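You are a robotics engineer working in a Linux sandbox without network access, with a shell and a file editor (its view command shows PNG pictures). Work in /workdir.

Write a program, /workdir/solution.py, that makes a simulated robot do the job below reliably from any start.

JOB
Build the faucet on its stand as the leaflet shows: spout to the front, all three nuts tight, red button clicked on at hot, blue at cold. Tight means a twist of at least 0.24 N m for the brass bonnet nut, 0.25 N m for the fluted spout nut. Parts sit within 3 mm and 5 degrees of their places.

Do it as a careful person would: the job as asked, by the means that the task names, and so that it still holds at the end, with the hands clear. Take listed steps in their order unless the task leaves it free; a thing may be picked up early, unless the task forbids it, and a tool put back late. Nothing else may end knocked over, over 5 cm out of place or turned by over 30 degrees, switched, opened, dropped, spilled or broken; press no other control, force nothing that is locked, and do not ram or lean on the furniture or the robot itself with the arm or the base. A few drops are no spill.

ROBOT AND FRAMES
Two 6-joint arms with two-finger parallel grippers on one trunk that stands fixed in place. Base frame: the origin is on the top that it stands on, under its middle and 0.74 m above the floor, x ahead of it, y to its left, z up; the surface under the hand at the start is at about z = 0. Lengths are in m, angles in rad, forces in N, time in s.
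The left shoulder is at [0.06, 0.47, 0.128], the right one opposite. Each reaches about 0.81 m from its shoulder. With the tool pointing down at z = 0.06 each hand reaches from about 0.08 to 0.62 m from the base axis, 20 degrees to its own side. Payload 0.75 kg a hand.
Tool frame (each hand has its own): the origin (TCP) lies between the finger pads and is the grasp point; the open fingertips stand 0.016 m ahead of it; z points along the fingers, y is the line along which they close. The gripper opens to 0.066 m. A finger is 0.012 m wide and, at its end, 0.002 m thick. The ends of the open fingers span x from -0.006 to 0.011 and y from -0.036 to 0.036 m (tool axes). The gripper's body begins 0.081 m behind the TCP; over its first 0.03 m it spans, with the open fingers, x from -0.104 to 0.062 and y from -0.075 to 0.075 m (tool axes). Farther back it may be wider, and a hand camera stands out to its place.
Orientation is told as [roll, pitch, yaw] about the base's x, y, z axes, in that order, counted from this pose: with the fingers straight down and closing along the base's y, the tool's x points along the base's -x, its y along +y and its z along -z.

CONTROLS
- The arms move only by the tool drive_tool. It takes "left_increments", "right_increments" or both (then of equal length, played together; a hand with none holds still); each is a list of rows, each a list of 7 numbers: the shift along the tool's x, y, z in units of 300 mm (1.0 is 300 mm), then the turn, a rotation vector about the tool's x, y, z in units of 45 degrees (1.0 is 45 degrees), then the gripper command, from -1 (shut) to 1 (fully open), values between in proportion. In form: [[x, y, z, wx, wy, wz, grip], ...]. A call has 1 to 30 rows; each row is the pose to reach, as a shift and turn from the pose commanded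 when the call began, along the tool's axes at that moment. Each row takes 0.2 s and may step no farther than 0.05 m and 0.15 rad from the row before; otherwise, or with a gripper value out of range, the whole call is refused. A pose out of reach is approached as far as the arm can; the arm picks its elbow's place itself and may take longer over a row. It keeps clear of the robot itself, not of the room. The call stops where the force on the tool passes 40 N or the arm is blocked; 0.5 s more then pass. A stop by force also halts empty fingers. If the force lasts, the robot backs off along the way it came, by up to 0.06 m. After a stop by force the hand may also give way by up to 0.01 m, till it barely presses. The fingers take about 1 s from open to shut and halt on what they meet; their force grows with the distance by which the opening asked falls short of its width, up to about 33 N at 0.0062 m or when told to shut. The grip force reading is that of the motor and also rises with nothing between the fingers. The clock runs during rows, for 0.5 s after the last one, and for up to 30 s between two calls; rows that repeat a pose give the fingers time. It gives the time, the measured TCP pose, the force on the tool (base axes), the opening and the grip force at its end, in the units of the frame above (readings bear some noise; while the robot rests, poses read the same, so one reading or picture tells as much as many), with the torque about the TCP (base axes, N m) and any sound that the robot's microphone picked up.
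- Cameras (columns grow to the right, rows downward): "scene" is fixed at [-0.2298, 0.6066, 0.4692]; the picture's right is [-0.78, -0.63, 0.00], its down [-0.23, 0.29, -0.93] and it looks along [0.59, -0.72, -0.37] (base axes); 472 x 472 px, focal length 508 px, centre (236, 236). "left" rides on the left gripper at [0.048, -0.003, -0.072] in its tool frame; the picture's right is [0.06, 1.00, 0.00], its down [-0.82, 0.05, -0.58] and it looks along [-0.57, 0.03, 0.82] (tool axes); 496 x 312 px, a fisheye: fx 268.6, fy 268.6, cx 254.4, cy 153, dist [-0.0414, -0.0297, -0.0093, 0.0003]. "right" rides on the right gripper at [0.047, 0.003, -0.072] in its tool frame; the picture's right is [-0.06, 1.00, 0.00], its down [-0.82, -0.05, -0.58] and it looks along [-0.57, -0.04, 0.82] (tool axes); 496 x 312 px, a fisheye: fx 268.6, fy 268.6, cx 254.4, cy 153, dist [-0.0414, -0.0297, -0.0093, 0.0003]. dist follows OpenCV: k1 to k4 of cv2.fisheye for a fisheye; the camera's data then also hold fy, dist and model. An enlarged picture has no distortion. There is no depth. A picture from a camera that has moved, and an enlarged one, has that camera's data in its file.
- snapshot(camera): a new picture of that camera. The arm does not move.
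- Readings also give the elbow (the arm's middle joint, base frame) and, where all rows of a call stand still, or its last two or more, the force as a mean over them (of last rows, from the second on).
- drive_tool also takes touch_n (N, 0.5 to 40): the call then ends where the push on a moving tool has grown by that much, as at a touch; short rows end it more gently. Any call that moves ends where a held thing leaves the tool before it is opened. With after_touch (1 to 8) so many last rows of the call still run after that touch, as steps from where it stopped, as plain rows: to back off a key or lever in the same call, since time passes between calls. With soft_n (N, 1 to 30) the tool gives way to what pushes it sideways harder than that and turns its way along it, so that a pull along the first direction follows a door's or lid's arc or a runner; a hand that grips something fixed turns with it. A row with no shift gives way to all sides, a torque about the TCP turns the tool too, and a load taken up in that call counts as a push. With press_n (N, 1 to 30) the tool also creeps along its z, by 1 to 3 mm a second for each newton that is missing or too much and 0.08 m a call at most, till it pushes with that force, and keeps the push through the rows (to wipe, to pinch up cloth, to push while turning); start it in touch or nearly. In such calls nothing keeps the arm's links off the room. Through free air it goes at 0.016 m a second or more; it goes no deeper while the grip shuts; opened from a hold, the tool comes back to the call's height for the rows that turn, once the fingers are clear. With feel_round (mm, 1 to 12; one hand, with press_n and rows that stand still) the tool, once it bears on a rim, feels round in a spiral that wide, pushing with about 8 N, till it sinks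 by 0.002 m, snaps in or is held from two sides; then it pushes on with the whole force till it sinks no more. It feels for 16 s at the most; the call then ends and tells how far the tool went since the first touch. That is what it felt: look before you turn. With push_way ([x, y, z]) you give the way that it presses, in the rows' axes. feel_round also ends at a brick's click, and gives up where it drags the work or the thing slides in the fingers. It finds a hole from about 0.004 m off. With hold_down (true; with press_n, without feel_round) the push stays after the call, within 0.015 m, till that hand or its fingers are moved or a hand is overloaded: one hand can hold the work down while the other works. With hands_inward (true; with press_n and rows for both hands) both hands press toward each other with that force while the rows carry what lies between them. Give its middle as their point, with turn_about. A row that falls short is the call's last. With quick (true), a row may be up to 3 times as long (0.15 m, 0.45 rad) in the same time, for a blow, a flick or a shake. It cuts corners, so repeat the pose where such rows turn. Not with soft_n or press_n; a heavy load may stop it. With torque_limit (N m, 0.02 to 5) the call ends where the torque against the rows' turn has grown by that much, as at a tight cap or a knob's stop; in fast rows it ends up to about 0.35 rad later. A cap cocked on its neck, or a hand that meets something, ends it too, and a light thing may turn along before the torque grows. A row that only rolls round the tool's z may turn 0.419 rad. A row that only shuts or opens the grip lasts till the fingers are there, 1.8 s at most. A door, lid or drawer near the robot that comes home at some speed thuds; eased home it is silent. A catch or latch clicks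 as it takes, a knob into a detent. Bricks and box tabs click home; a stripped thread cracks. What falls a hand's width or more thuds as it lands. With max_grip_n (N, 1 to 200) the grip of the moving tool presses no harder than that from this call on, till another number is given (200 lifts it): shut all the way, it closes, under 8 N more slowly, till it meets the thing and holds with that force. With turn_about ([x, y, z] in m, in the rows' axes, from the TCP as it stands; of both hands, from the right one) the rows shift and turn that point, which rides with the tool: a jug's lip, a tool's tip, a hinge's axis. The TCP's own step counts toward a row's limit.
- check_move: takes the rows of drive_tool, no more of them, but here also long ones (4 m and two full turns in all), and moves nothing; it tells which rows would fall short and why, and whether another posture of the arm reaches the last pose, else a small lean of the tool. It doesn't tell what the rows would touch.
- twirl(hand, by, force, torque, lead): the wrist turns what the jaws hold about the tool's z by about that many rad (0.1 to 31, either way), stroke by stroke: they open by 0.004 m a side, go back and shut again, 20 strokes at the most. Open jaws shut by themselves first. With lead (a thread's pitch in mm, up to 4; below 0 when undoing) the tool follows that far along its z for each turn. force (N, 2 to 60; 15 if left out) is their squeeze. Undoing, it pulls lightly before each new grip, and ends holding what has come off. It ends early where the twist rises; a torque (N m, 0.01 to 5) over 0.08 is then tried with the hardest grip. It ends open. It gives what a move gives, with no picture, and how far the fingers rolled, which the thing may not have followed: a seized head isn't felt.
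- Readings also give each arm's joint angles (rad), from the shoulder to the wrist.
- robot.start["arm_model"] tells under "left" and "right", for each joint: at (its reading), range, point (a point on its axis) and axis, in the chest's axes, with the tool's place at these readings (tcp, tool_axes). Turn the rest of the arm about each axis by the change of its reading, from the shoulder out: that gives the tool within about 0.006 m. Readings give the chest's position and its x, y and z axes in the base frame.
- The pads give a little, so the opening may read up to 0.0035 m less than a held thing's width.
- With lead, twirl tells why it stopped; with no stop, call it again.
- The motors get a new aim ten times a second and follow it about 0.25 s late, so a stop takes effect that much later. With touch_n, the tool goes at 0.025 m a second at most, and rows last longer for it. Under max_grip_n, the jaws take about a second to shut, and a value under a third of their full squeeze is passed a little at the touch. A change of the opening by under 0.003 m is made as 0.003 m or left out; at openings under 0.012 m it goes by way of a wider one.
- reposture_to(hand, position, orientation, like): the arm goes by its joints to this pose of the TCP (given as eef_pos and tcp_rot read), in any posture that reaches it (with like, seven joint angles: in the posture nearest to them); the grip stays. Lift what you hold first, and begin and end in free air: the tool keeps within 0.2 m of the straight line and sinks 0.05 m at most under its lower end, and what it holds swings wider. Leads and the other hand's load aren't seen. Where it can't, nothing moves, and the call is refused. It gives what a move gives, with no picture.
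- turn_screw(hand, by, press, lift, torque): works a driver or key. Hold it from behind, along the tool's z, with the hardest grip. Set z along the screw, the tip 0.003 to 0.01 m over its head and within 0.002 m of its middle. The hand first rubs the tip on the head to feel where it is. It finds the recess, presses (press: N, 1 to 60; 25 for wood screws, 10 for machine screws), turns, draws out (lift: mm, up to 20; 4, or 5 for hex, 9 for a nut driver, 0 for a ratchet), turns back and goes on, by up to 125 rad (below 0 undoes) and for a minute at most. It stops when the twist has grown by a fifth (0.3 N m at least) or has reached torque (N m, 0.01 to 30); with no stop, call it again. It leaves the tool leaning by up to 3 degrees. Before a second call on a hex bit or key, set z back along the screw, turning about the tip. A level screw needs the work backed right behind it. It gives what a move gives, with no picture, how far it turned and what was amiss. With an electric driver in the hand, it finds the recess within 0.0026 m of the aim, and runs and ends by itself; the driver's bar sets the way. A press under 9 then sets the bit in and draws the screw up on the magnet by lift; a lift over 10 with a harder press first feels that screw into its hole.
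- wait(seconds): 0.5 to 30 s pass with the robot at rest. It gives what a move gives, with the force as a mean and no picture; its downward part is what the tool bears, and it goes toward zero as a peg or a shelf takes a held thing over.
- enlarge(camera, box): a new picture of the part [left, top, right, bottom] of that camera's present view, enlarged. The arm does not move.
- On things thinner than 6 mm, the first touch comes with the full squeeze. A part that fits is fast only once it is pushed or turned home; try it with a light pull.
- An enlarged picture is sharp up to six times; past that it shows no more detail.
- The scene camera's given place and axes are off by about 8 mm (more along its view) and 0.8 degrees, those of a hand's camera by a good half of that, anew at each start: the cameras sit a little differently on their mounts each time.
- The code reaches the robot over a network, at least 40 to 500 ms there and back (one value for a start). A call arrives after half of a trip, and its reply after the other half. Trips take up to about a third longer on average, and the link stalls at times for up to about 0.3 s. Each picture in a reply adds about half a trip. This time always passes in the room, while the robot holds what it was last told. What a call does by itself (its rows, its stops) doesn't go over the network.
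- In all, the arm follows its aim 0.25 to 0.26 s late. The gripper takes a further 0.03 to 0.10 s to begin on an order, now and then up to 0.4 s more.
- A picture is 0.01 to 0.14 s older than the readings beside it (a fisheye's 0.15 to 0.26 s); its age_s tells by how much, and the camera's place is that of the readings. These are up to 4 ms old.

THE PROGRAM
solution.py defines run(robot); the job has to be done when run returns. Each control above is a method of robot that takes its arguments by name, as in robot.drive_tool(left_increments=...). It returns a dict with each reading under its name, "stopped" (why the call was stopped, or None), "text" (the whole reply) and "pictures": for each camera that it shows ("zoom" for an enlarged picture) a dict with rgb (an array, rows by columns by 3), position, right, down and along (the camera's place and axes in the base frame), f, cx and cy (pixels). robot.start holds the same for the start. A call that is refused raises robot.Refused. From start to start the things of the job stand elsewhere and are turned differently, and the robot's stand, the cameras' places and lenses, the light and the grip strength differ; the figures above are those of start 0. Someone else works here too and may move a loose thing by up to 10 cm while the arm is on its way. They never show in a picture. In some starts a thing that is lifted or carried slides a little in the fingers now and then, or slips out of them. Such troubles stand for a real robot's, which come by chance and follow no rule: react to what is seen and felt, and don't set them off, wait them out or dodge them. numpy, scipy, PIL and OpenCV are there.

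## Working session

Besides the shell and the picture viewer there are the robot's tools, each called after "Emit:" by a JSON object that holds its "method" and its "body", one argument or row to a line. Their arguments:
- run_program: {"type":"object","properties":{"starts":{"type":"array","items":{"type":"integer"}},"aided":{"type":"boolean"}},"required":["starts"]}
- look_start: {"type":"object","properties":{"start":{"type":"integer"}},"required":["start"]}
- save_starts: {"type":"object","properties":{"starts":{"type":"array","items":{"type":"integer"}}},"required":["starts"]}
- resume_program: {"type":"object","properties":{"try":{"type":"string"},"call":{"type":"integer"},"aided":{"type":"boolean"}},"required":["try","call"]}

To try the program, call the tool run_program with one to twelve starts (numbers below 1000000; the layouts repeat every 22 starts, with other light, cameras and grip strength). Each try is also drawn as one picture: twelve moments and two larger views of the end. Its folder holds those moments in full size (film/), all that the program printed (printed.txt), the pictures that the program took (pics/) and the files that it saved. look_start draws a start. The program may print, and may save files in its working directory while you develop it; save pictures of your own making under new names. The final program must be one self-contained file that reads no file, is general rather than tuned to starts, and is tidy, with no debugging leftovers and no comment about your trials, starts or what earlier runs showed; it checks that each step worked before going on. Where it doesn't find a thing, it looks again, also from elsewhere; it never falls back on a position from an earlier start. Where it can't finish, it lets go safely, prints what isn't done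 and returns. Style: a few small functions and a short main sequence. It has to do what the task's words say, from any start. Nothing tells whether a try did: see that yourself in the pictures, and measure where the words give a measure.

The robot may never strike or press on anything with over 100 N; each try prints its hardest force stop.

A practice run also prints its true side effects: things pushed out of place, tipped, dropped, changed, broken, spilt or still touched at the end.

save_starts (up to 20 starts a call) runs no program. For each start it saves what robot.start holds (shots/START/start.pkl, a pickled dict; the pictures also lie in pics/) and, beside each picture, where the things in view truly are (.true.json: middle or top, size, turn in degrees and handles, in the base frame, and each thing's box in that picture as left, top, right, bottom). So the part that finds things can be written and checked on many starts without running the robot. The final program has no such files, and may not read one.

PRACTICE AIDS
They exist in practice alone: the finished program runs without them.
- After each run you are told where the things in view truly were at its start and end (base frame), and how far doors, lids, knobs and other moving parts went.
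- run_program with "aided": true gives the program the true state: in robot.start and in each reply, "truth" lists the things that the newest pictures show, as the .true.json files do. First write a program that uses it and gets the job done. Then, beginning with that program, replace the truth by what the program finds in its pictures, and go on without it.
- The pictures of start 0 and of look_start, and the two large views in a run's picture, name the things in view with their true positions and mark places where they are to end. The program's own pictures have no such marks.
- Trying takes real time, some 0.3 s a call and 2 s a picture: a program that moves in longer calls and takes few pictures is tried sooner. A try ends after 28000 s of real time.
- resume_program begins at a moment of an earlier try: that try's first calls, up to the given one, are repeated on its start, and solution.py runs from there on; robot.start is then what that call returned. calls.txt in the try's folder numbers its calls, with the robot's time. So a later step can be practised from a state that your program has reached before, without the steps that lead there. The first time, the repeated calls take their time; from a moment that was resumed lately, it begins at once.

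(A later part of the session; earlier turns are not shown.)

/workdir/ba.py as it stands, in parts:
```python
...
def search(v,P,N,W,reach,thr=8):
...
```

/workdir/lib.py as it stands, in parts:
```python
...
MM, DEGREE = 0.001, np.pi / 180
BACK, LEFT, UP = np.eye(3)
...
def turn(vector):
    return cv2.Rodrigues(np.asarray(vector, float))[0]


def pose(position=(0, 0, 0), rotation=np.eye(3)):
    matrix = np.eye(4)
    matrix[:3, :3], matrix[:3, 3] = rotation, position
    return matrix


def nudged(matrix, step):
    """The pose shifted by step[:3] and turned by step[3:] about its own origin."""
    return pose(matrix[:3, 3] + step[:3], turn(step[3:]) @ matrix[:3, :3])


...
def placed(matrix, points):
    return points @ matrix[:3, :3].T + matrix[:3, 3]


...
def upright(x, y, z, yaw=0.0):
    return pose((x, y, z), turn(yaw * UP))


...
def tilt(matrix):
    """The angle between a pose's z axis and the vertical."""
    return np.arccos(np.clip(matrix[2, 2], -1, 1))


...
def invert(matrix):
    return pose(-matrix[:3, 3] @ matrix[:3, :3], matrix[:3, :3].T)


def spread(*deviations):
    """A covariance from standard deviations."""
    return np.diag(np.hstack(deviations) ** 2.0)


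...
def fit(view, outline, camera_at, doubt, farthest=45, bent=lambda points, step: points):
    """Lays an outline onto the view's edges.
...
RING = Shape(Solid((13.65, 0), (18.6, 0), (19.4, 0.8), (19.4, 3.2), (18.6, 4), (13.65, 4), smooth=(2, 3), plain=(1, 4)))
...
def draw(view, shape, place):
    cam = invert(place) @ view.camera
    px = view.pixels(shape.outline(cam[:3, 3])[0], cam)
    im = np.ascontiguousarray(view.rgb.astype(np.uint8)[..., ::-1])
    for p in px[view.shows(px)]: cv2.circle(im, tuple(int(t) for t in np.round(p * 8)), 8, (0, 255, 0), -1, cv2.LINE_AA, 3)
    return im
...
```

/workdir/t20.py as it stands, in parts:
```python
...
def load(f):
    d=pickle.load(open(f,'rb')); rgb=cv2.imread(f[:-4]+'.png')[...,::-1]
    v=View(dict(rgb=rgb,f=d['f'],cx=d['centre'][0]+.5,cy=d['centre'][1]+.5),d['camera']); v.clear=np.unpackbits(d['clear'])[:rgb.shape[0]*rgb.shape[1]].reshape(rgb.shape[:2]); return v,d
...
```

```bash
cd /workdir; cat > t27.py <<'E'
# cocked rings: fits from the ways in which one can hang
import sys,glob,re,pickle,time; from lib import *
from t20 import load
def refit(v,p,dev,far):
    step,_,share=fit(v,RING.outline,lambda more: invert(nudged(p,more))@v.camera,spread(dev),farthest=far); return nudged(p,step),share
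ims=[];n=0
WAYS=[upright(0,0,0,a)@pose([x*MM,0,114.5*MM],turn(t*DEGREE*LEFT))@upright(0,0,0,-a) for a in np.arange(0,6.28,np.pi/8) for x,t in ((0.2,23),(1.6,37))]
for d in sorted(glob.glob('runs/06[01]_start*')+glob.glob('runs/05[4-9]_start*')):
    for l in open(d+'/dev.log'):
        m=re.search(r'pre seal ring (k\d+) \((\S+) (\S+) (11\d.\d) .*TRUE d\[([^\]]*)\] z(\d+) y\S+ t(\d+)',l)
        if not m: continue
        cocked=int(m[7])>8
        n+=not cocked
        if not cocked and n%3: continue
        v,dd=load(glob.glob(d+'/'+m[1]+'*.pkl')[0]); dt=np.array(m[5].split(),float); t0=time.time()
        fits=[refit(v,p,[1*MM,1*MM,.6*MM,.08,.08,1e-4],15) for p in WAYS]
        q,sh=max(fits,key=lambda f:f[1])
        mid=lambda p:placed(p,2*MM*UP)/MM
        tr=mid(dd['place'])+dt
        print(d[5:],m[1],'t',m[7],'| sh %.2f t%.0f'%(sh,np.degrees(tilt(q))),(mid(q)-tr).round(1),np.sort([f[1] for f in fits])[::-1][:4],'%.1fs'%(time.time()-t0))
        if cocked and (sh<0.65): ims.append(cv2.resize(draw(v,RING,q)[::-1,::-1],(400,400)))
ims+=[ims[0]*0]*8
cv2.imwrite('v/a.png',np.vstack([np.hstack(ims[k:k+4]) for k in (0,4)]))
E
python3 t27.py
```

```text
059_start56 k072 t 24 | sh 0.91 t24 [-0.6 -1.   0.9] [0.91 0.91 0.91 0.9 ] 0.6s
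059_start56 k073 t 24 | sh 0.81 t24 [-0.4 -1.2  0.4] [0.81 0.81 0.8  0.8 ] 0.6s
059_start56 k074 t 24 | sh 0.86 t24 [-0.4 -1.3  0.5] [0.86 0.86 0.86 0.86] 0.6s
059_start57 k036 t 0 | sh 0.26 t19 [ 0.9 -0.6 56.3] [0.26 0.25 0.25 0.24] 0.6s
060_start58 k043 t 3 | sh 0.29 t34 [-1.5 -3.8 13.8] [0.29 0.28 0.27 0.27] 0.6s
060_start60 k056 t 0 | sh 0.23 t23 [-0.8 -1.7 56.2] [0.23 0.22 0.22 0.21] 0.6s
060_start61 k043 t 2 | sh 0.28 t27 [-0.3 -1.4 12.1] [0.28 0.27 0.27 0.27] 0.6s
060_start63 k035 t 0 | sh 0.26 t22 [ 0.6 -1.4 56.9] [0.26 0.26 0.25 0.23] 0.6s
060_start64 k074 t 19 | sh 0.68 t19 [ 0.7 -1.  -0.2] [0.68 0.27 0.25 0.24] 0.6s
060_start65 k082 t 0 | sh 0.25 t30 [ 1.2 -4.2 58.7] [0.25 0.24 0.24 0.23] 0.6s
060_start66 k043 t 3 | sh 0.28 t31 [-1.  -0.9 12.6] [0.28 0.28 0.27 0.26] 0.6s
060_start68 k035 t 27 | sh 0.79 t26 [ 1.1 -1.1  0.9] [0.79 0.78 0.78 0.78] 0.6s
060_start68 k036 t 27 | sh 0.80 t27 [ 1.4 -1.4  0.9] [0.8  0.8  0.8  0.79] 0.6s
060_start68 k042 t 1 | sh 0.18 t37 [-1.4 -0.1 58.8] [0.18 0.17 0.17 0.17] 0.6s
061_start70 k058 t 3 | sh 0.29 t38 [-2.6 -1.8 13.8] [0.29 0.29 0.28 0.28] 0.6s
061_start72 k035 t 0 | sh 0.30 t20 [-0.8  0.4 55.9] [0.3  0.29 0.27 0.27] 0.6s
061_start73 k139 t 3 | sh 0.35 t25 [ 0.3 -1.7 12.8] [0.35 0.35 0.34 0.34] 0.6s
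061_start75 k035 t 0 | sh 0.28 t26 [-0.1 -2.9 58.2] [0.28 0.28 0.27 0.24] 0.6s
061_start75 k043 t 24 | sh 0.84 t23 [ 1.5 -0.7  0.6] [0.84 0.84 0.84 0.84] 0.7s
061_start75 k044 t 24 | sh 0.83 t23 [ 1.2 -1.1  1.4] [0.83 0.82 0.82 0.82] 0.6s
061_start75 k045 t 24 | sh 0.86 t23 [ 1.2 -0.8  0.7] [0.86 0.86 0.86 0.85] 0.6s
061_start75 k047 t 30 | sh 0.81 t30 [ 0.5 -1.   0.9] [0.81 0.81 0.81 0.81] 0.6s
061_start75 k048 t 30 | sh 0.78 t30 [ 0.5 -0.8  1.3] [0.78 0.77 0.77 0.76] 0.6s
061_start75 k050 t 31 | sh 0.79 t31 [ 0.5 -0.3  0.9] [0.79 0.79 0.78 0.77] 0.6s
061_start75 k052 t 38 | sh 0.75 t38 [ 0.1 -0.9  0.3] [0.75 0.75 0.74 0.37] 0.7s
061_start75 k053 t 38 | sh 0.82 t38 [ 0.1 -0.4  0.8] [0.82 0.82 0.81 0.8 ] 0.5s
061_start75 k055 t 37 | sh 0.81 t37 [ 0.1 -0.6  0.6] [0.81 0.81 0.79 0.79] 0.6s
061_start75 k057 t 33 | sh 0.81 t33 [ 0.6 -0.   1.2] [0.81 0.81 0.8  0.79] 0.5s
061_start75 k080 t 35 | sh 0.67 t35 [ 1.  -0.8  0.2] [0.67 0.66 0.3  0.3 ] 0.6s
061_start76 k050 t 40 | sh 0.80 t40 [1.  0.1 0.5] [0.8  0.8  0.79 0.79] 0.6s
061_start76 k051 t 40 | sh 0.82 t40 [0.7 0.  0.2] [0.82 0.81 0.79 0.79] 0.6s
061_start76 k052 t 40 | sh 0.83 t39 [ 0.5 -0.2  0.5] [0.83 0.83 0.82 0.82] 0.6s
061_start76 k054 t 40 | sh 0.85 t41 [ 1.4 -0.2  0.5] [0.85 0.85 0.85 0.83] 0.6s
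061_start76 k055 t 32 | sh 0.78 t32 [ 0.1 -0.5  0.6] [0.78 0.76 0.76 0.76] 0.6s
061_start76 k056 t 32 | sh 0.81 t31 [ 0.4 -0.8  0.9] [0.81 0.81 0.8  0.8 ] 0.6s
061_start76 k058 t 32 | sh 0.73 t32 [ 1.4 -0.4  0.5] [0.73 0.71 0.7  0.7 ] 0.6s
061_start76 k059 t 40 | sh 0.57 t40 [ 0.6 -0.3 -0.4] [0.57 0.25 0.25 0.25] 0.6s
061_start76 k060 t 38 | sh 0.61 t38 [ 0.3 -0.8  0.1] [0.61 0.59 0.25 0.25] 0.6s
061_start76 k061 t 41 | sh 0.57 t41 [ 0.1 -0.7 -0.4] [0.57 0.26 0.26 0.26] 0.6s
061_start78 k044 t 3 | sh 0.34 t25 [-1.9 -2.1 11.5] [0.34 0.33 0.33 0.33] 0.6s
061_start80 k035 t 0 | sh 0.30 t28 [-0.2 -1.9 55.8] [0.3  0.28 0.28 0.27] 0.6s
061_start81 k087 t 3 | sh 0.33 t26 [-0.7 -2.3 12.9] [0.33 0.32 0.31 0.31] 0.6s
```

```bash
cd /workdir; ls; wc -l src/*; cat mk.sh; cat src/a_*.py src/b_*.py
```

```text
D.pkl
__pycache__
an1.py
an2.py
an3.py
an4.py
an5.py
an6.py
an7.py
ba.py
ba2.py
base.py
dev.py
e.py
e1.py
e2.py
e3.py
e4.py
e5.py
e6.py
ed.py
ex.py
fnd.py
full.py
kin.py
km.pkl
km.py
km2.py
lagan.py
lagan2.py
lagan3.py
lagan4.py
lagan5.py
lagan6.py
lg
lib.py
mk.sh
mo
mont.py
ov.py
ovl.py
pics
pk
plot.py
prof.py
r.py
rl
runs
sh.sh
shots
side.py
solution.py
src
src_bak1
src_bak2
src_bak3
src_bak4
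src_bak5
st
st.py
start0
t1.py
t10.py
t11.py
t12.py
t13.py
t14.py
t2.py
t20.py
t21.py
t22.py
t23.py
t24.py
t25.py
t26.py
t27.py
t3.py
t4.py
t6.py
t7.py
t8.py
t9.py
tr
v
x1.py
x2.py
x3.py
x4.py
x5.py
x6.py
  287 src/a_geometry.py
  130 src/b_shapes.py
  337 src/c_hand.py
  100 src/d_parts.py
  154 src/e_scene.py
  213 src/f_bench.py
  278 src/g_skills.py
  178 src/h_steps.py
 1677 total
#!/bin/bash
# usage: mk.sh [experiment.py]   dev build;  mk.sh final  strips the lines marked #D
cd /workdir; cat src/[a-z]_*.py dev.py > lib.py
if [ "$1" = final ]; then cat src/[a-z]_*.py | grep -v '#D$' > solution.py; else cat lib.py "$@" > solution.py; fi; python3 -m py_compile solution.py
"""Builds the faucet on its stand with two arms, guided by the hand cameras and by touch."""
from contextlib import suppress
from dataclasses import dataclass, replace
from functools import lru_cache

import cv2
import numpy as np
from scipy.ndimage import gaussian_filter1d
from scipy.optimize import linprog
from scipy.spatial.transform import Rotation

cv2.setNumThreads(1)
MM, DEGREE = 0.001, np.pi / 180
BACK, LEFT, UP = np.eye(3)


class Trouble(Exception):
    """A step did not work out."""


# ---------------------------------------------------------------- poses

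def turn(vector):
    return cv2.Rodrigues(np.asarray(vector, float))[0]


def pose(position=(0, 0, 0), rotation=np.eye(3)):
    matrix = np.eye(4)
    matrix[:3, :3], matrix[:3, 3] = rotation, position
    return matrix


def nudged(matrix, step):
    """The pose shifted by step[:3] and turned by step[3:] about its own origin."""
    return pose(matrix[:3, 3] + step[:3], turn(step[3:]) @ matrix[:3, :3])


def gap(a, b):
    """The step that nudges pose a into pose b."""
    return np.r_[b[:3, 3] - a[:3, 3], Rotation.from_matrix(b[:3, :3] @ a[:3, :3].T).as_rotvec()]


def raised(matrix, height):
    return pose(matrix[:3, 3] + height * UP, matrix[:3, :3])


def placed(matrix, points):
    return points @ matrix[:3, :3].T + matrix[:3, 3]


def pointing(yaw, lean=0.0):
    """Tool axes with the camera facing along yaw and the fingers leaning out that way."""
    return turn(yaw * UP) @ turn([0, -lean, 0]) @ np.diag([-1.0, 1.0, -1.0])


def upright(x, y, z, yaw=0.0):
    return pose((x, y, z), turn(yaw * UP))


def bearing(vector):
    return np.arctan2(vector[1], vector[0])


def wrapped(angle, period=2 * np.pi):
    return (angle + period / 2) % period - period / 2


def tilt(matrix):
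    """The angle between a pose's z axis and the vertical."""
    return np.arccos(np.clip(matrix[2, 2], -1, 1))


def lattice(reach, step, *axes):
    """Shifts along the axes, up to reach either way."""
    ticks = np.arange(-round(reach / step), round(reach / step) + 1) * step
    return np.stack(np.meshgrid(*[ticks] * len(axes)), -1).reshape(-1, len(axes)) @ np.array(axes, float)


def invert(matrix):
    return pose(-matrix[:3, 3] @ matrix[:3, :3], matrix[:3, :3].T)


def spread(*deviations):
    """A covariance from standard deviations."""
    return np.diag(np.hstack(deviations) ** 2.0)


def unit(vectors):
    return vectors / (np.linalg.norm(vectors, axis=-1, keepdims=True) + 1e-12)


def slopes(function, size, step=1e-5):
    """Value and Jacobian of a vector function at zero."""
    value = function(np.zeros(size))
    return value, np.stack([(function(e * step) - value) / step for e in np.eye(size)], -1)


# ---------------------------------------------------------------- pictures

def camera_pose(picture):
    axes = np.array([picture['right'], picture['down'], picture['along']]).T
    return pose(picture['position'], Rotation.from_matrix(axes).as_matrix())


class View:
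    """An undistorted picture with its camera's pose in the kit's frame."""

    def __init__(self, picture, camera, fingers=()):
        self.rgb = picture['rgb'].astype(np.float32)
        self.f, self.centre = picture['f'], np.array([picture['cx'], picture['cy']]) - 0.5
        self.camera, self.grains = camera, {}
        self.clear = np.zeros(self.rgb.shape[:2], np.uint8)
        self.clear[3:-3, 3:-3] = 1
        for corners in fingers:
            hull = cv2.convexHull(self.pixels(corners, np.eye(4)).round().astype(np.int32))
            cv2.fillConvexPoly(self.clear, hull, 0)

    @property
    def eye(self):
        return self.camera[:3, 3]

    def pixels(self, points, camera=None):
        camera = self.camera if camera is None else camera
        local = (points - camera[:3, 3]) @ camera[:3, :3]
        return np.clip(self.centre + self.f * local[..., :2] / np.maximum(local[..., 2:], 1e-4), -2e4, 2e4)

    def colours(self, pixels):
        return cv2.remap(self.rgb, pixels.astype(np.float32), None, cv2.INTER_LINEAR, borderMode=cv2.BORDER_REPLICATE)

    def shows(self, pixels):
        x, y = np.clip(pixels.round().astype(int), 0, np.array(self.clear.shape[::-1]) - 1).T
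        return self.clear[y, x].T > 0

    def trace(self, points, along, camera=None):
        """An outline's pixels and its normals there."""
        at = self.pixels(points, camera)
        run = unit(self.pixels(points + 1e-5 * along, camera) - at)
        return at, run[..., ::-1] * [-1, 1]

    def grain(self, blur):
        """How clearly an edge runs through each pixel, as a vector at twice its normal's angle."""
        if blur not in self.grains:
            smooth = cv2.GaussianBlur(self.rgb, None, 0.7)
            dx, dy = (cv2.Sobel(smooth, -1, *order, scale=1 / 8) for order in ((1, 0), (0, 1)))
            grain = np.dstack([(dx * dx - dy * dy).sum(2), 2 * (dx * dy).sum(2)]) * self.clear[..., None]
            grain /= (dx * dx + dy * dy).sum(2, keepdims=True) + 40
            self.grains[blur] = np.dstack([cv2.GaussianBlur(grain, None, blur), self.clear])
        return self.grains[blur]

    def agreement(self, points, along, shifts, slack):
        """For each shift of an outline: how much of it runs along edges (within about slack), and how much is in view."""
        middle, axes = shifts.mean(0), self.camera[:3, :3]
        _, normal = self.trace(points + middle, along)
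        a, b = (shifts @ axes).astype(np.float32), ((points - self.eye) @ axes).astype(np.float32)
        scale = np.float32(self.f) / np.maximum(a[:, 2:] + b[:, 2], np.float32(MM))
        x, y = ((a[:, k:k + 1] + b[:, k]) * scale + np.float32(self.centre[k]) for k in (0, 1))
        blur = max(0.6, round(2 * slack * float(np.median(scale[0]))) / 2)
        weights = np.zeros((len(points), 3, 2), np.float32)
        weights[:, 0, 0], weights[:, 1, 0], weights[:, 2, 1] = normal[:, 0] ** 2 - normal[:, 1] ** 2, 2 * normal.prod(1), 1
        grain = cv2.remap(self.grain(blur), x, y, cv2.INTER_LINEAR)
        return (grain.reshape(len(shifts), -1) @ weights.reshape(-1, 2)).T / len(points)

    def edges(self, at, normal, tint, reach):
        """How far along each normal the strongest edge lies, and its strength.

        An outline runs anticlockwise round what it bounds; tint weighs the colours so that this is
        the brighter side, or is zero where any change of colour will do.
        """
        offsets = np.arange(-np.ceil(reach.max()) - 2, np.ceil(reach.max()) + 2.1, 0.5)
        across = at[:, None] + offsets[:, None] * normal[:, None]
        change = -2 * gaussian_filter1d(self.colours(across), 1.6, axis=1, order=1)
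        score = np.where(tint.any(1)[:, None], (change * tint[:, None]).sum(2), np.linalg.norm(change, axis=2))
        peaks = (score >= np.roll(score, 1, 1)) & (score > np.roll(score, -1, 1)) & (abs(offsets) <= reach[:, None])
        merit = np.where(peaks & self.shows(across), score * np.exp(-(offsets / reach[:, None]) ** 2), 0)
        best, rows = np.clip(merit.argmax(1), 1, len(offsets) - 2), np.arange(len(at))
        before, peak, after = (score[rows, best + k] for k in (-1, 0, 1))
        offset = offsets[best] + np.clip(0.25 * (before - after) / np.minimum(before - 2 * peak + after, -1e-6), -0.5, 0.5)
        return offset, np.where(merit[rows, best] > 0, peak, 0)


def fit(view, outline, camera_at, doubt, farthest=45, bent=lambda points, step: points):
    """Lays an outline onto the view's edges.

    camera_at(step) is the camera's pose in the outline's frame, bent(points, step) tells where the outline's points then lie,
    and doubt is the covariance of step.
    Gives the step, the information that the edges hold about it, and the share of them that fit.
    """
    prior, step = np.linalg.inv(doubt), np.zeros(len(doubt))
    for narrowing in (1, 1, 0.6, 0.35, 0.2, 0.1, 0.05, 0):
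        camera = camera_at(step)
        lines = outline(camera[:3, 3])
        seen = view.shows(view.pixels(lines[0], camera))
        if seen.sum() < 15:
            return 0 * step, 0 * doubt, 0.0
        points, along, tint = (column[seen] for column in lines)
        at, normal = view.trace(bent(points, step), along, camera)
        _, jacobian = slopes(lambda more: (view.pixels(bent(points, step + more), camera_at(step + more)) * normal).sum(1), len(step))
        reach = 2 + np.minimum(3 * np.sqrt(((jacobian @ doubt) * jacobian).sum(1)), farthest) * narrowing
        offset, strength = view.edges(at, normal, tint, reach)
        more = 0 * step
        for _ in range(8):
            trust = 3 * (strength > 7) / (1 + (3 * (jacobian @ more - offset) / reach) ** 2) ** 2
            information = (jacobian.T * trust) @ jacobian
            more = np.linalg.solve(information + prior, (jacobian.T * trust) @ offset - prior @ step)
        step = step + more
    return step, information, np.mean((strength > 7) & (abs(offset) < 0.8))


def segments(corners, spacing):
    """Points and direction along each stretch of a broken line."""
    for a, b in zip(corners, corners[1:]):
        count = int(np.linalg.norm(b - a) / spacing) + 1
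        yield a + (np.arange(count)[:, None] + 0.5) / count * (b - a), unit(b - a)


def joined(lines):
    """Points, directions and tints of several lines as one outline."""
    return [np.vstack([np.broadcast_to(line[k], line[0].shape) for line in lines]).astype(float) for k in range(3)]


# ---------------------------------------------------------------- the board and the stand
# The kit's frame: origin on the bench under the middle of the stand, x to the back, y toward HOT.
# The stand may slide a little on the board; the frame goes with the stand.

BOARD_TOP, STAND_TOP = 12 * MM, 42.5 * MM
BOARD = np.array([-87.4, 177.3, -350, 350]) * MM
STAND = np.array([-55.05, 55.05, -150.1, 150.1]) * MM
HOT, MIDDLE, COLD = 101.6 * MM, 0.0, -101.6 * MM
STAND_BEVEL = 2.5 * MM
LABELS = ((np.array([-51.7, -33.3, 76.5, 126.8]) * MM, STAND_TOP, (1, -1, 0)),
          (np.array([-51.7, -33.3, -126.8, -76.5]) * MM, STAND_TOP, (-1, 0, 1)),
          (np.array([-87.3, -63.5, -325.5, -205.2]) * MM, BOARD_TOP, (-0.3, 0.3, 1)))


def sides(rectangle, height):
    """Points, direction and outward normal of each side of a level rectangle."""
    x0, x1, y0, y1 = rectangle
    corners = np.c_[[x0, x1, x1, x0, x0], [y0, y0, y1, y1, y0], [height] * 5]
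    return [(points, along, np.cross(along, UP)) for points, along in segments(corners, 4 * MM)]


def kit_outline(eye):
    """The edges of board, stand and labels as seen from the eye: points, directions and tints."""
    lines = []
    for points, along, out in sides(BOARD, BOARD_TOP):
        lines.append((points * [1, 1, (eye - points[0]) @ out < 0], along, (1, 0, -1)))
    for points, along, out in sides(STAND, STAND_TOP):
        beyond, above = (eye - points[0]) @ out, eye[2] - STAND_TOP
        if beyond < 0:
            lines.append((points + STAND_BEVEL * (unit(out * above - UP * beyond) - out - UP), along, (-1, 0, 1)))
    lines += [(points, along, tint) for rectangle, height, tint in LABELS for points, along, _ in sides(rectangle, height)]
    return joined(lines)


def slid(x, y, yaw):
    return upright(x, y, 0, yaw)


def with_board_slid(points, slide):
    return np.where(points[:, 2:] < 2 * BOARD_TOP, placed(slid(*slide), points), points)


def overhead(view, xs, ys, height):
    """The picture laid out on a level plane, and where it shows that plane."""
    pixels = view.pixels(np.stack(np.broadcast_arrays(xs[:, None], ys[None], height), -1))
    return view.colours(pixels), view.shows(pixels)


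def find_kit(view):
    """The kit's rough pose in the frame of the view's camera pose, by the look of the stand; or None."""
    cell = 4 * MM
    xs, ys = np.arange(0, 0.7, cell), np.arange(-0.5, 0.5, cell)
    rgb, shown = overhead(view, xs, ys, STAND_TOP)
    chroma = np.dstack([rgb[..., 0] - rgb[..., 2], rgb[..., 0] - rgb[..., 1]]) / (rgb.sum(2, keepdims=True) + 30)
    chroma = (chroma * shown[..., None]).astype(np.float32)
    grid = np.stack(np.meshgrid(*[np.arange(-45, 46) * cell] * 2, indexing='ij'), -1)
    best = (0.45, None)
    for yaw in np.radians(np.arange(-180, 180, 4)):
        x, y = (grid @ turn(yaw * UP)[:2, :2]).transpose(2, 0, 1)
        pattern = np.zeros((*x.shape, 2), np.float32)
        for (x0, x1, y0, y1), colour in ((BOARD * 2, (-0.15, -0.08)), (BOARD, (0.2, 0.08)), (STAND, (0, 0)),
                                         (LABELS[0][0], (0.3, 0.3)), (LABELS[1][0], (-0.3, -0.1))):
            pattern[(x0 < x) & (x < x1) & (y0 < y) & (y < y1)] = colour
        _, score, _, (column, row) = cv2.minMaxLoc(cv2.matchTemplate(chroma, pattern, cv2.TM_CCOEFF_NORMED))
        if score > best[0]:
            best = (score, pose((xs[row + 45], ys[column + 45], 0), turn(yaw * UP)))
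    return best[1]


# ---------------------------------------------------------------- the parts' shapes

def circle(radius, height, count=6):
    angles = np.arange(count) * 2 * np.pi / count
    return np.c_[radius * np.cos(angles), radius * np.sin(angles), np.full(count, height)]


class Solid:
    """A solid of revolution. Its profile (r, z in mm) runs outward, up, and back in; frame places its axis.

    Smooth corners of the profile show only against the background, plain ones not at all.
    """

    def __init__(self, *profile, frame=np.eye(4), smooth=(), plain=()):
        self.profile, self.frame, self.smooth, self.plain = np.array(profile) * MM, frame, smooth, plain
        self.normals = unit(np.roll(self.profile, -1, 0) - self.profile)[:, ::-1] * [1, -1]
        self.section = np.zeros((400, 200), np.uint8)
        cv2.fillPoly(self.section, [(np.array(profile) * 4).round().astype(np.int32) + [0, 1]], 1)
        self.section[:, 1:] = cv2.erode(self.section, np.ones((3, 3), np.uint8))[:, 1:]

    def holds(self, points):
        x, y, z = np.moveaxis(placed(invert(self.frame), points) * (4 / MM), -1, 0)
        return self.section[np.clip(z + 1.5, 0, 399).astype(int), np.minimum(np.hypot(x, y) + 0.5, 199).astype(int)] > 0

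    def skin(self):
        """Points all over its surface."""
        profile = np.vstack([self.profile, *(points for points, _ in segments(self.profile, 3 * MM))])
        return placed(self.frame, np.vstack([circle(r, z, int(r / (0.4 * MM)) + 1) for r, z in profile]))

    def lines(self, eye, spacing):
        """Its rims and flanks as seen from the eye."""
        eye = placed(invert(self.frame), eye)
        distance, lines = max(np.hypot(*eye[:2]), MM), []
        for k, (r, z) in enumerate(self.profile):
            if r == 0 or k in self.plain:
                continue
            out = circle(1, 0, int(2 * np.pi * r / spacing))
            before, after = (nr * (out @ eye - r) + nz * (eye[2] - z) > 0 for nr, nz in self.normals[[k - 1, k]])
            out = out[(before != after) | (before & (k not in self.smooth))]
            lines.append((out * r + z * UP, np.cross(UP, out)))
            (nr, nz), (r1, z1) = self.normals[k], self.profile[(k + 1) % len(self.profile)]
            cosine = (r - nz * (eye[2] - z) / nr) / distance if nr > 0.05 else 1
            for angle in (bearing(eye) + sign * np.arccos(cosine) for sign in (1, -1) if abs(cosine) < 1):
                out = np.array([np.cos(angle), np.sin(angle), 0])
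                lines += segments([out * r + z * UP, out * r1 + z1 * UP], spacing)
        return [(placed(self.frame, points), along @ self.frame[:3, :3].T, 0) for points, along in lines]


class Shape:
    """Solids, broken lines and unseen bulk (mm), with the origin in the middle of the part's foot."""

    def __init__(self, *solids, wires=(), bulk=()):
        self.solids, self.wires = solids, [np.array(wire) * MM for wire in wires]
        self.cloud = np.vstack([*(solid.skin() for solid in solids), *self.wires, np.reshape(bulk, (-1, 3)) * MM])
        self.size = np.linalg.norm(self.cloud, axis=1).max()
        self.round = len(solids) == 1 and not wires

    def outline(self, eye, spacing=1.2 * MM):
        lines = [(points, along, 0) for wire in self.wires for points, along in segments(wire, spacing)]
        lines = joined(lines + [line for solid in self.solids for line in solid.lines(eye, spacing)])
        rays = lines[0][:, None] + unit(eye - lines[0])[:, None] * np.geomspace(0.7 * MM, 60 * MM, 24)[:, None]
        hidden = np.any([solid.holds(rays).any(1) for solid in self.solids], 0)
        return [column[~hidden] for column in lines]


def match(view, shape, place, shifts, turns, slack=0.5 * MM):
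    """The shape's pose that suits the view best, within the shifts and turns from place, and how clearly it shows there."""
    def clarity(at, shifts):
        points, along, _ = shape.outline(placed(invert(at), view.eye))
        agreeing, seen = view.agreement(placed(at, points), along @ at[:3, :3].T, shifts, slack)
        return agreeing / np.maximum(seen, 0.3)

    scores = np.array([clarity(nudged(place, np.r_[0, 0, 0, vector]), shifts) - 0.05 * np.linalg.norm(vector) for vector in turns])
    scores -= 0.06 * np.linalg.norm(shifts, axis=1) / abs(shifts).max()
    best_turn, best_shift = np.unravel_index(scores.argmax(), scores.shape)
    place = nudged(place, np.r_[shifts[best_shift], turns[best_turn]])
    pixels = view.f * slack / np.linalg.norm(place[:3, 3] - view.eye)
    doubt = spread([0.01 * MM] * 3, [0.02 if shape.size > 0.1 else 1e-4] * 3)
    doubt[:3, :3] += shifts.T @ shifts / len(shifts)
    doubt[3:, 3:] += turns.T @ turns / len(turns)
    step, _, _ = fit(view, shape.outline, lambda more: invert(nudged(place, more)) @ view.camera, doubt, farthest=2 * pixels + 1)
    place = nudged(place, step)
    return place, clarity(place, np.zeros((1, 3)))[0]


@lru_cache(None)
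def rough_outline(shape, direction):
    return shape.outline(0.25 * unit(np.array(direction)), 2.2 * MM)[:2]


def hexagon(flats, height):
    return circle(flats / np.sqrt(3), height)[np.arange(7) % 6]


def arm_of_cross(k):
    frame = pose(11 * MM * UP, turn(k * np.pi / 2 * UP) @ turn([0, np.pi / 2, 0]))
    return Solid((0, 9), (4, 10), (3.5, 19), (6, 25), (6, 28), (3.5, 31), (0, 31), frame=frame, smooth=range(7))


def rod(start, end, radius):
    """A round rod between two points (x, z)."""
    run = np.subtract(end, start)
    frame = pose(np.insert(start, 1, 0) * MM, turn([0, np.arctan2(*run), 0]))
    return Solid((0, 0), (radius, 0), (radius, np.hypot(*run)), (0, np.hypot(*run)), frame=frame, smooth=[1], plain=[2])


def hole_of_plate(y):
    return Solid((13.7, 11.5), (20, 11.5), (20, 14), (13.7, 14), frame=pose((0, y, 0)), plain=(0, 1, 2))


PLATE = Shape(*map(hole_of_plate, (HOT, MIDDLE, COLD)),
              bulk=[(x, y, z) for x in range(-28, 29, 2) for y in range(-130, 131, 2) for z in (0, 14) if np.hypot(x, max(abs(y) - 102, 0)) <= 28])
SIDE_POST = Shape(Solid((0, 0), (13, 0), (13, 28.5), (12, 31.5), (9.7, 31.5), (9.7, 2), (0, 2), smooth=[2]))
MIDDLE_POST = Shape(Solid((0, 0), (13, 0), (13, 73.7), (12, 76.7), (7.4, 76.7), (7.4, 52), (0, 52), smooth=[2]))
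STEM = Shape(Solid((0, 0), (4, 0), (4, 17), (3, 20), (0, 20), smooth=[2], plain=[1]))
CARTRIDGE = Shape(Solid((0, 0), (9, 0), (9, 23), (12, 23), (12, 27), (4, 27), (4, 67), (3, 70), (0, 70), smooth=[6]))
GASKET = Shape(Solid((4.6, 0), (12.5, 0), (12.5, 2.5), (4.6, 2.5)))
BONNET = Shape(Solid((13, 0), (16, 0), (16, 20), (14.4, 22), (4.7, 22), (4.7, 18.5), (13, 18.5), plain=(0, 1, 2, 3, 6)),
               wires=[hexagon(32, 0), hexagon(32, 20), hexagon(29.2, 22), *zip(hexagon(32, 0)[1:], hexagon(32, 20)[1:])])
DOME = Shape(Solid((0, 0), (26.3, 0), (26.3, 2), (24.2, 4), (23.8, 24), (22.7, 30), (19.5, 34.2), (15, 36.5), (4.9, 38), (4.9, 30), (0, 30),
                   smooth=(4, 5, 6, 7), plain=[9]))
HANDLE = Shape(Solid((4.3, 0), (10.5, 0), (10.5, 18), (8.8, 20), (4.3, 20)), *map(arm_of_cross, range(4)))
RING = Shape(Solid((13.65, 0), (18.6, 0), (19.4, 0.8), (19.4, 3.2), (18.6, 4), (13.65, 4), smooth=(2, 3), plain=(1, 4)))
DIVERTER = Shape(Solid((0, 0), (6.5, 0), (6.5, 9), (4, 9), (4, 18), (6.5, 18), (6.5, 35), (5.5, 36), (0, 36), smooth=[6]))
CAP = Shape(Solid((0, 0), (19.1, 0), (19.1, 20), (17.9, 23.3), (11, 28), (0, 29), smooth=(2, 4)))
BUTTON = Shape(Solid((0, 0), (10.4, 0), (10.4, 9.2), (9.8, 11.6), (0, 13.8), smooth=[2]))
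HUB = Solid((13.7, 0), (20, 0), (20, 40), (18, 42), (13.7, 42), plain=[0])
SPOUT = Shape(HUB, rod((19, 20), (48, 22), 7.8), rod((48, 22), (132, 62), 7.8), rod((132, 62), (150, 61), 7.8), rod((160, 28), (160, 46), 10))
```

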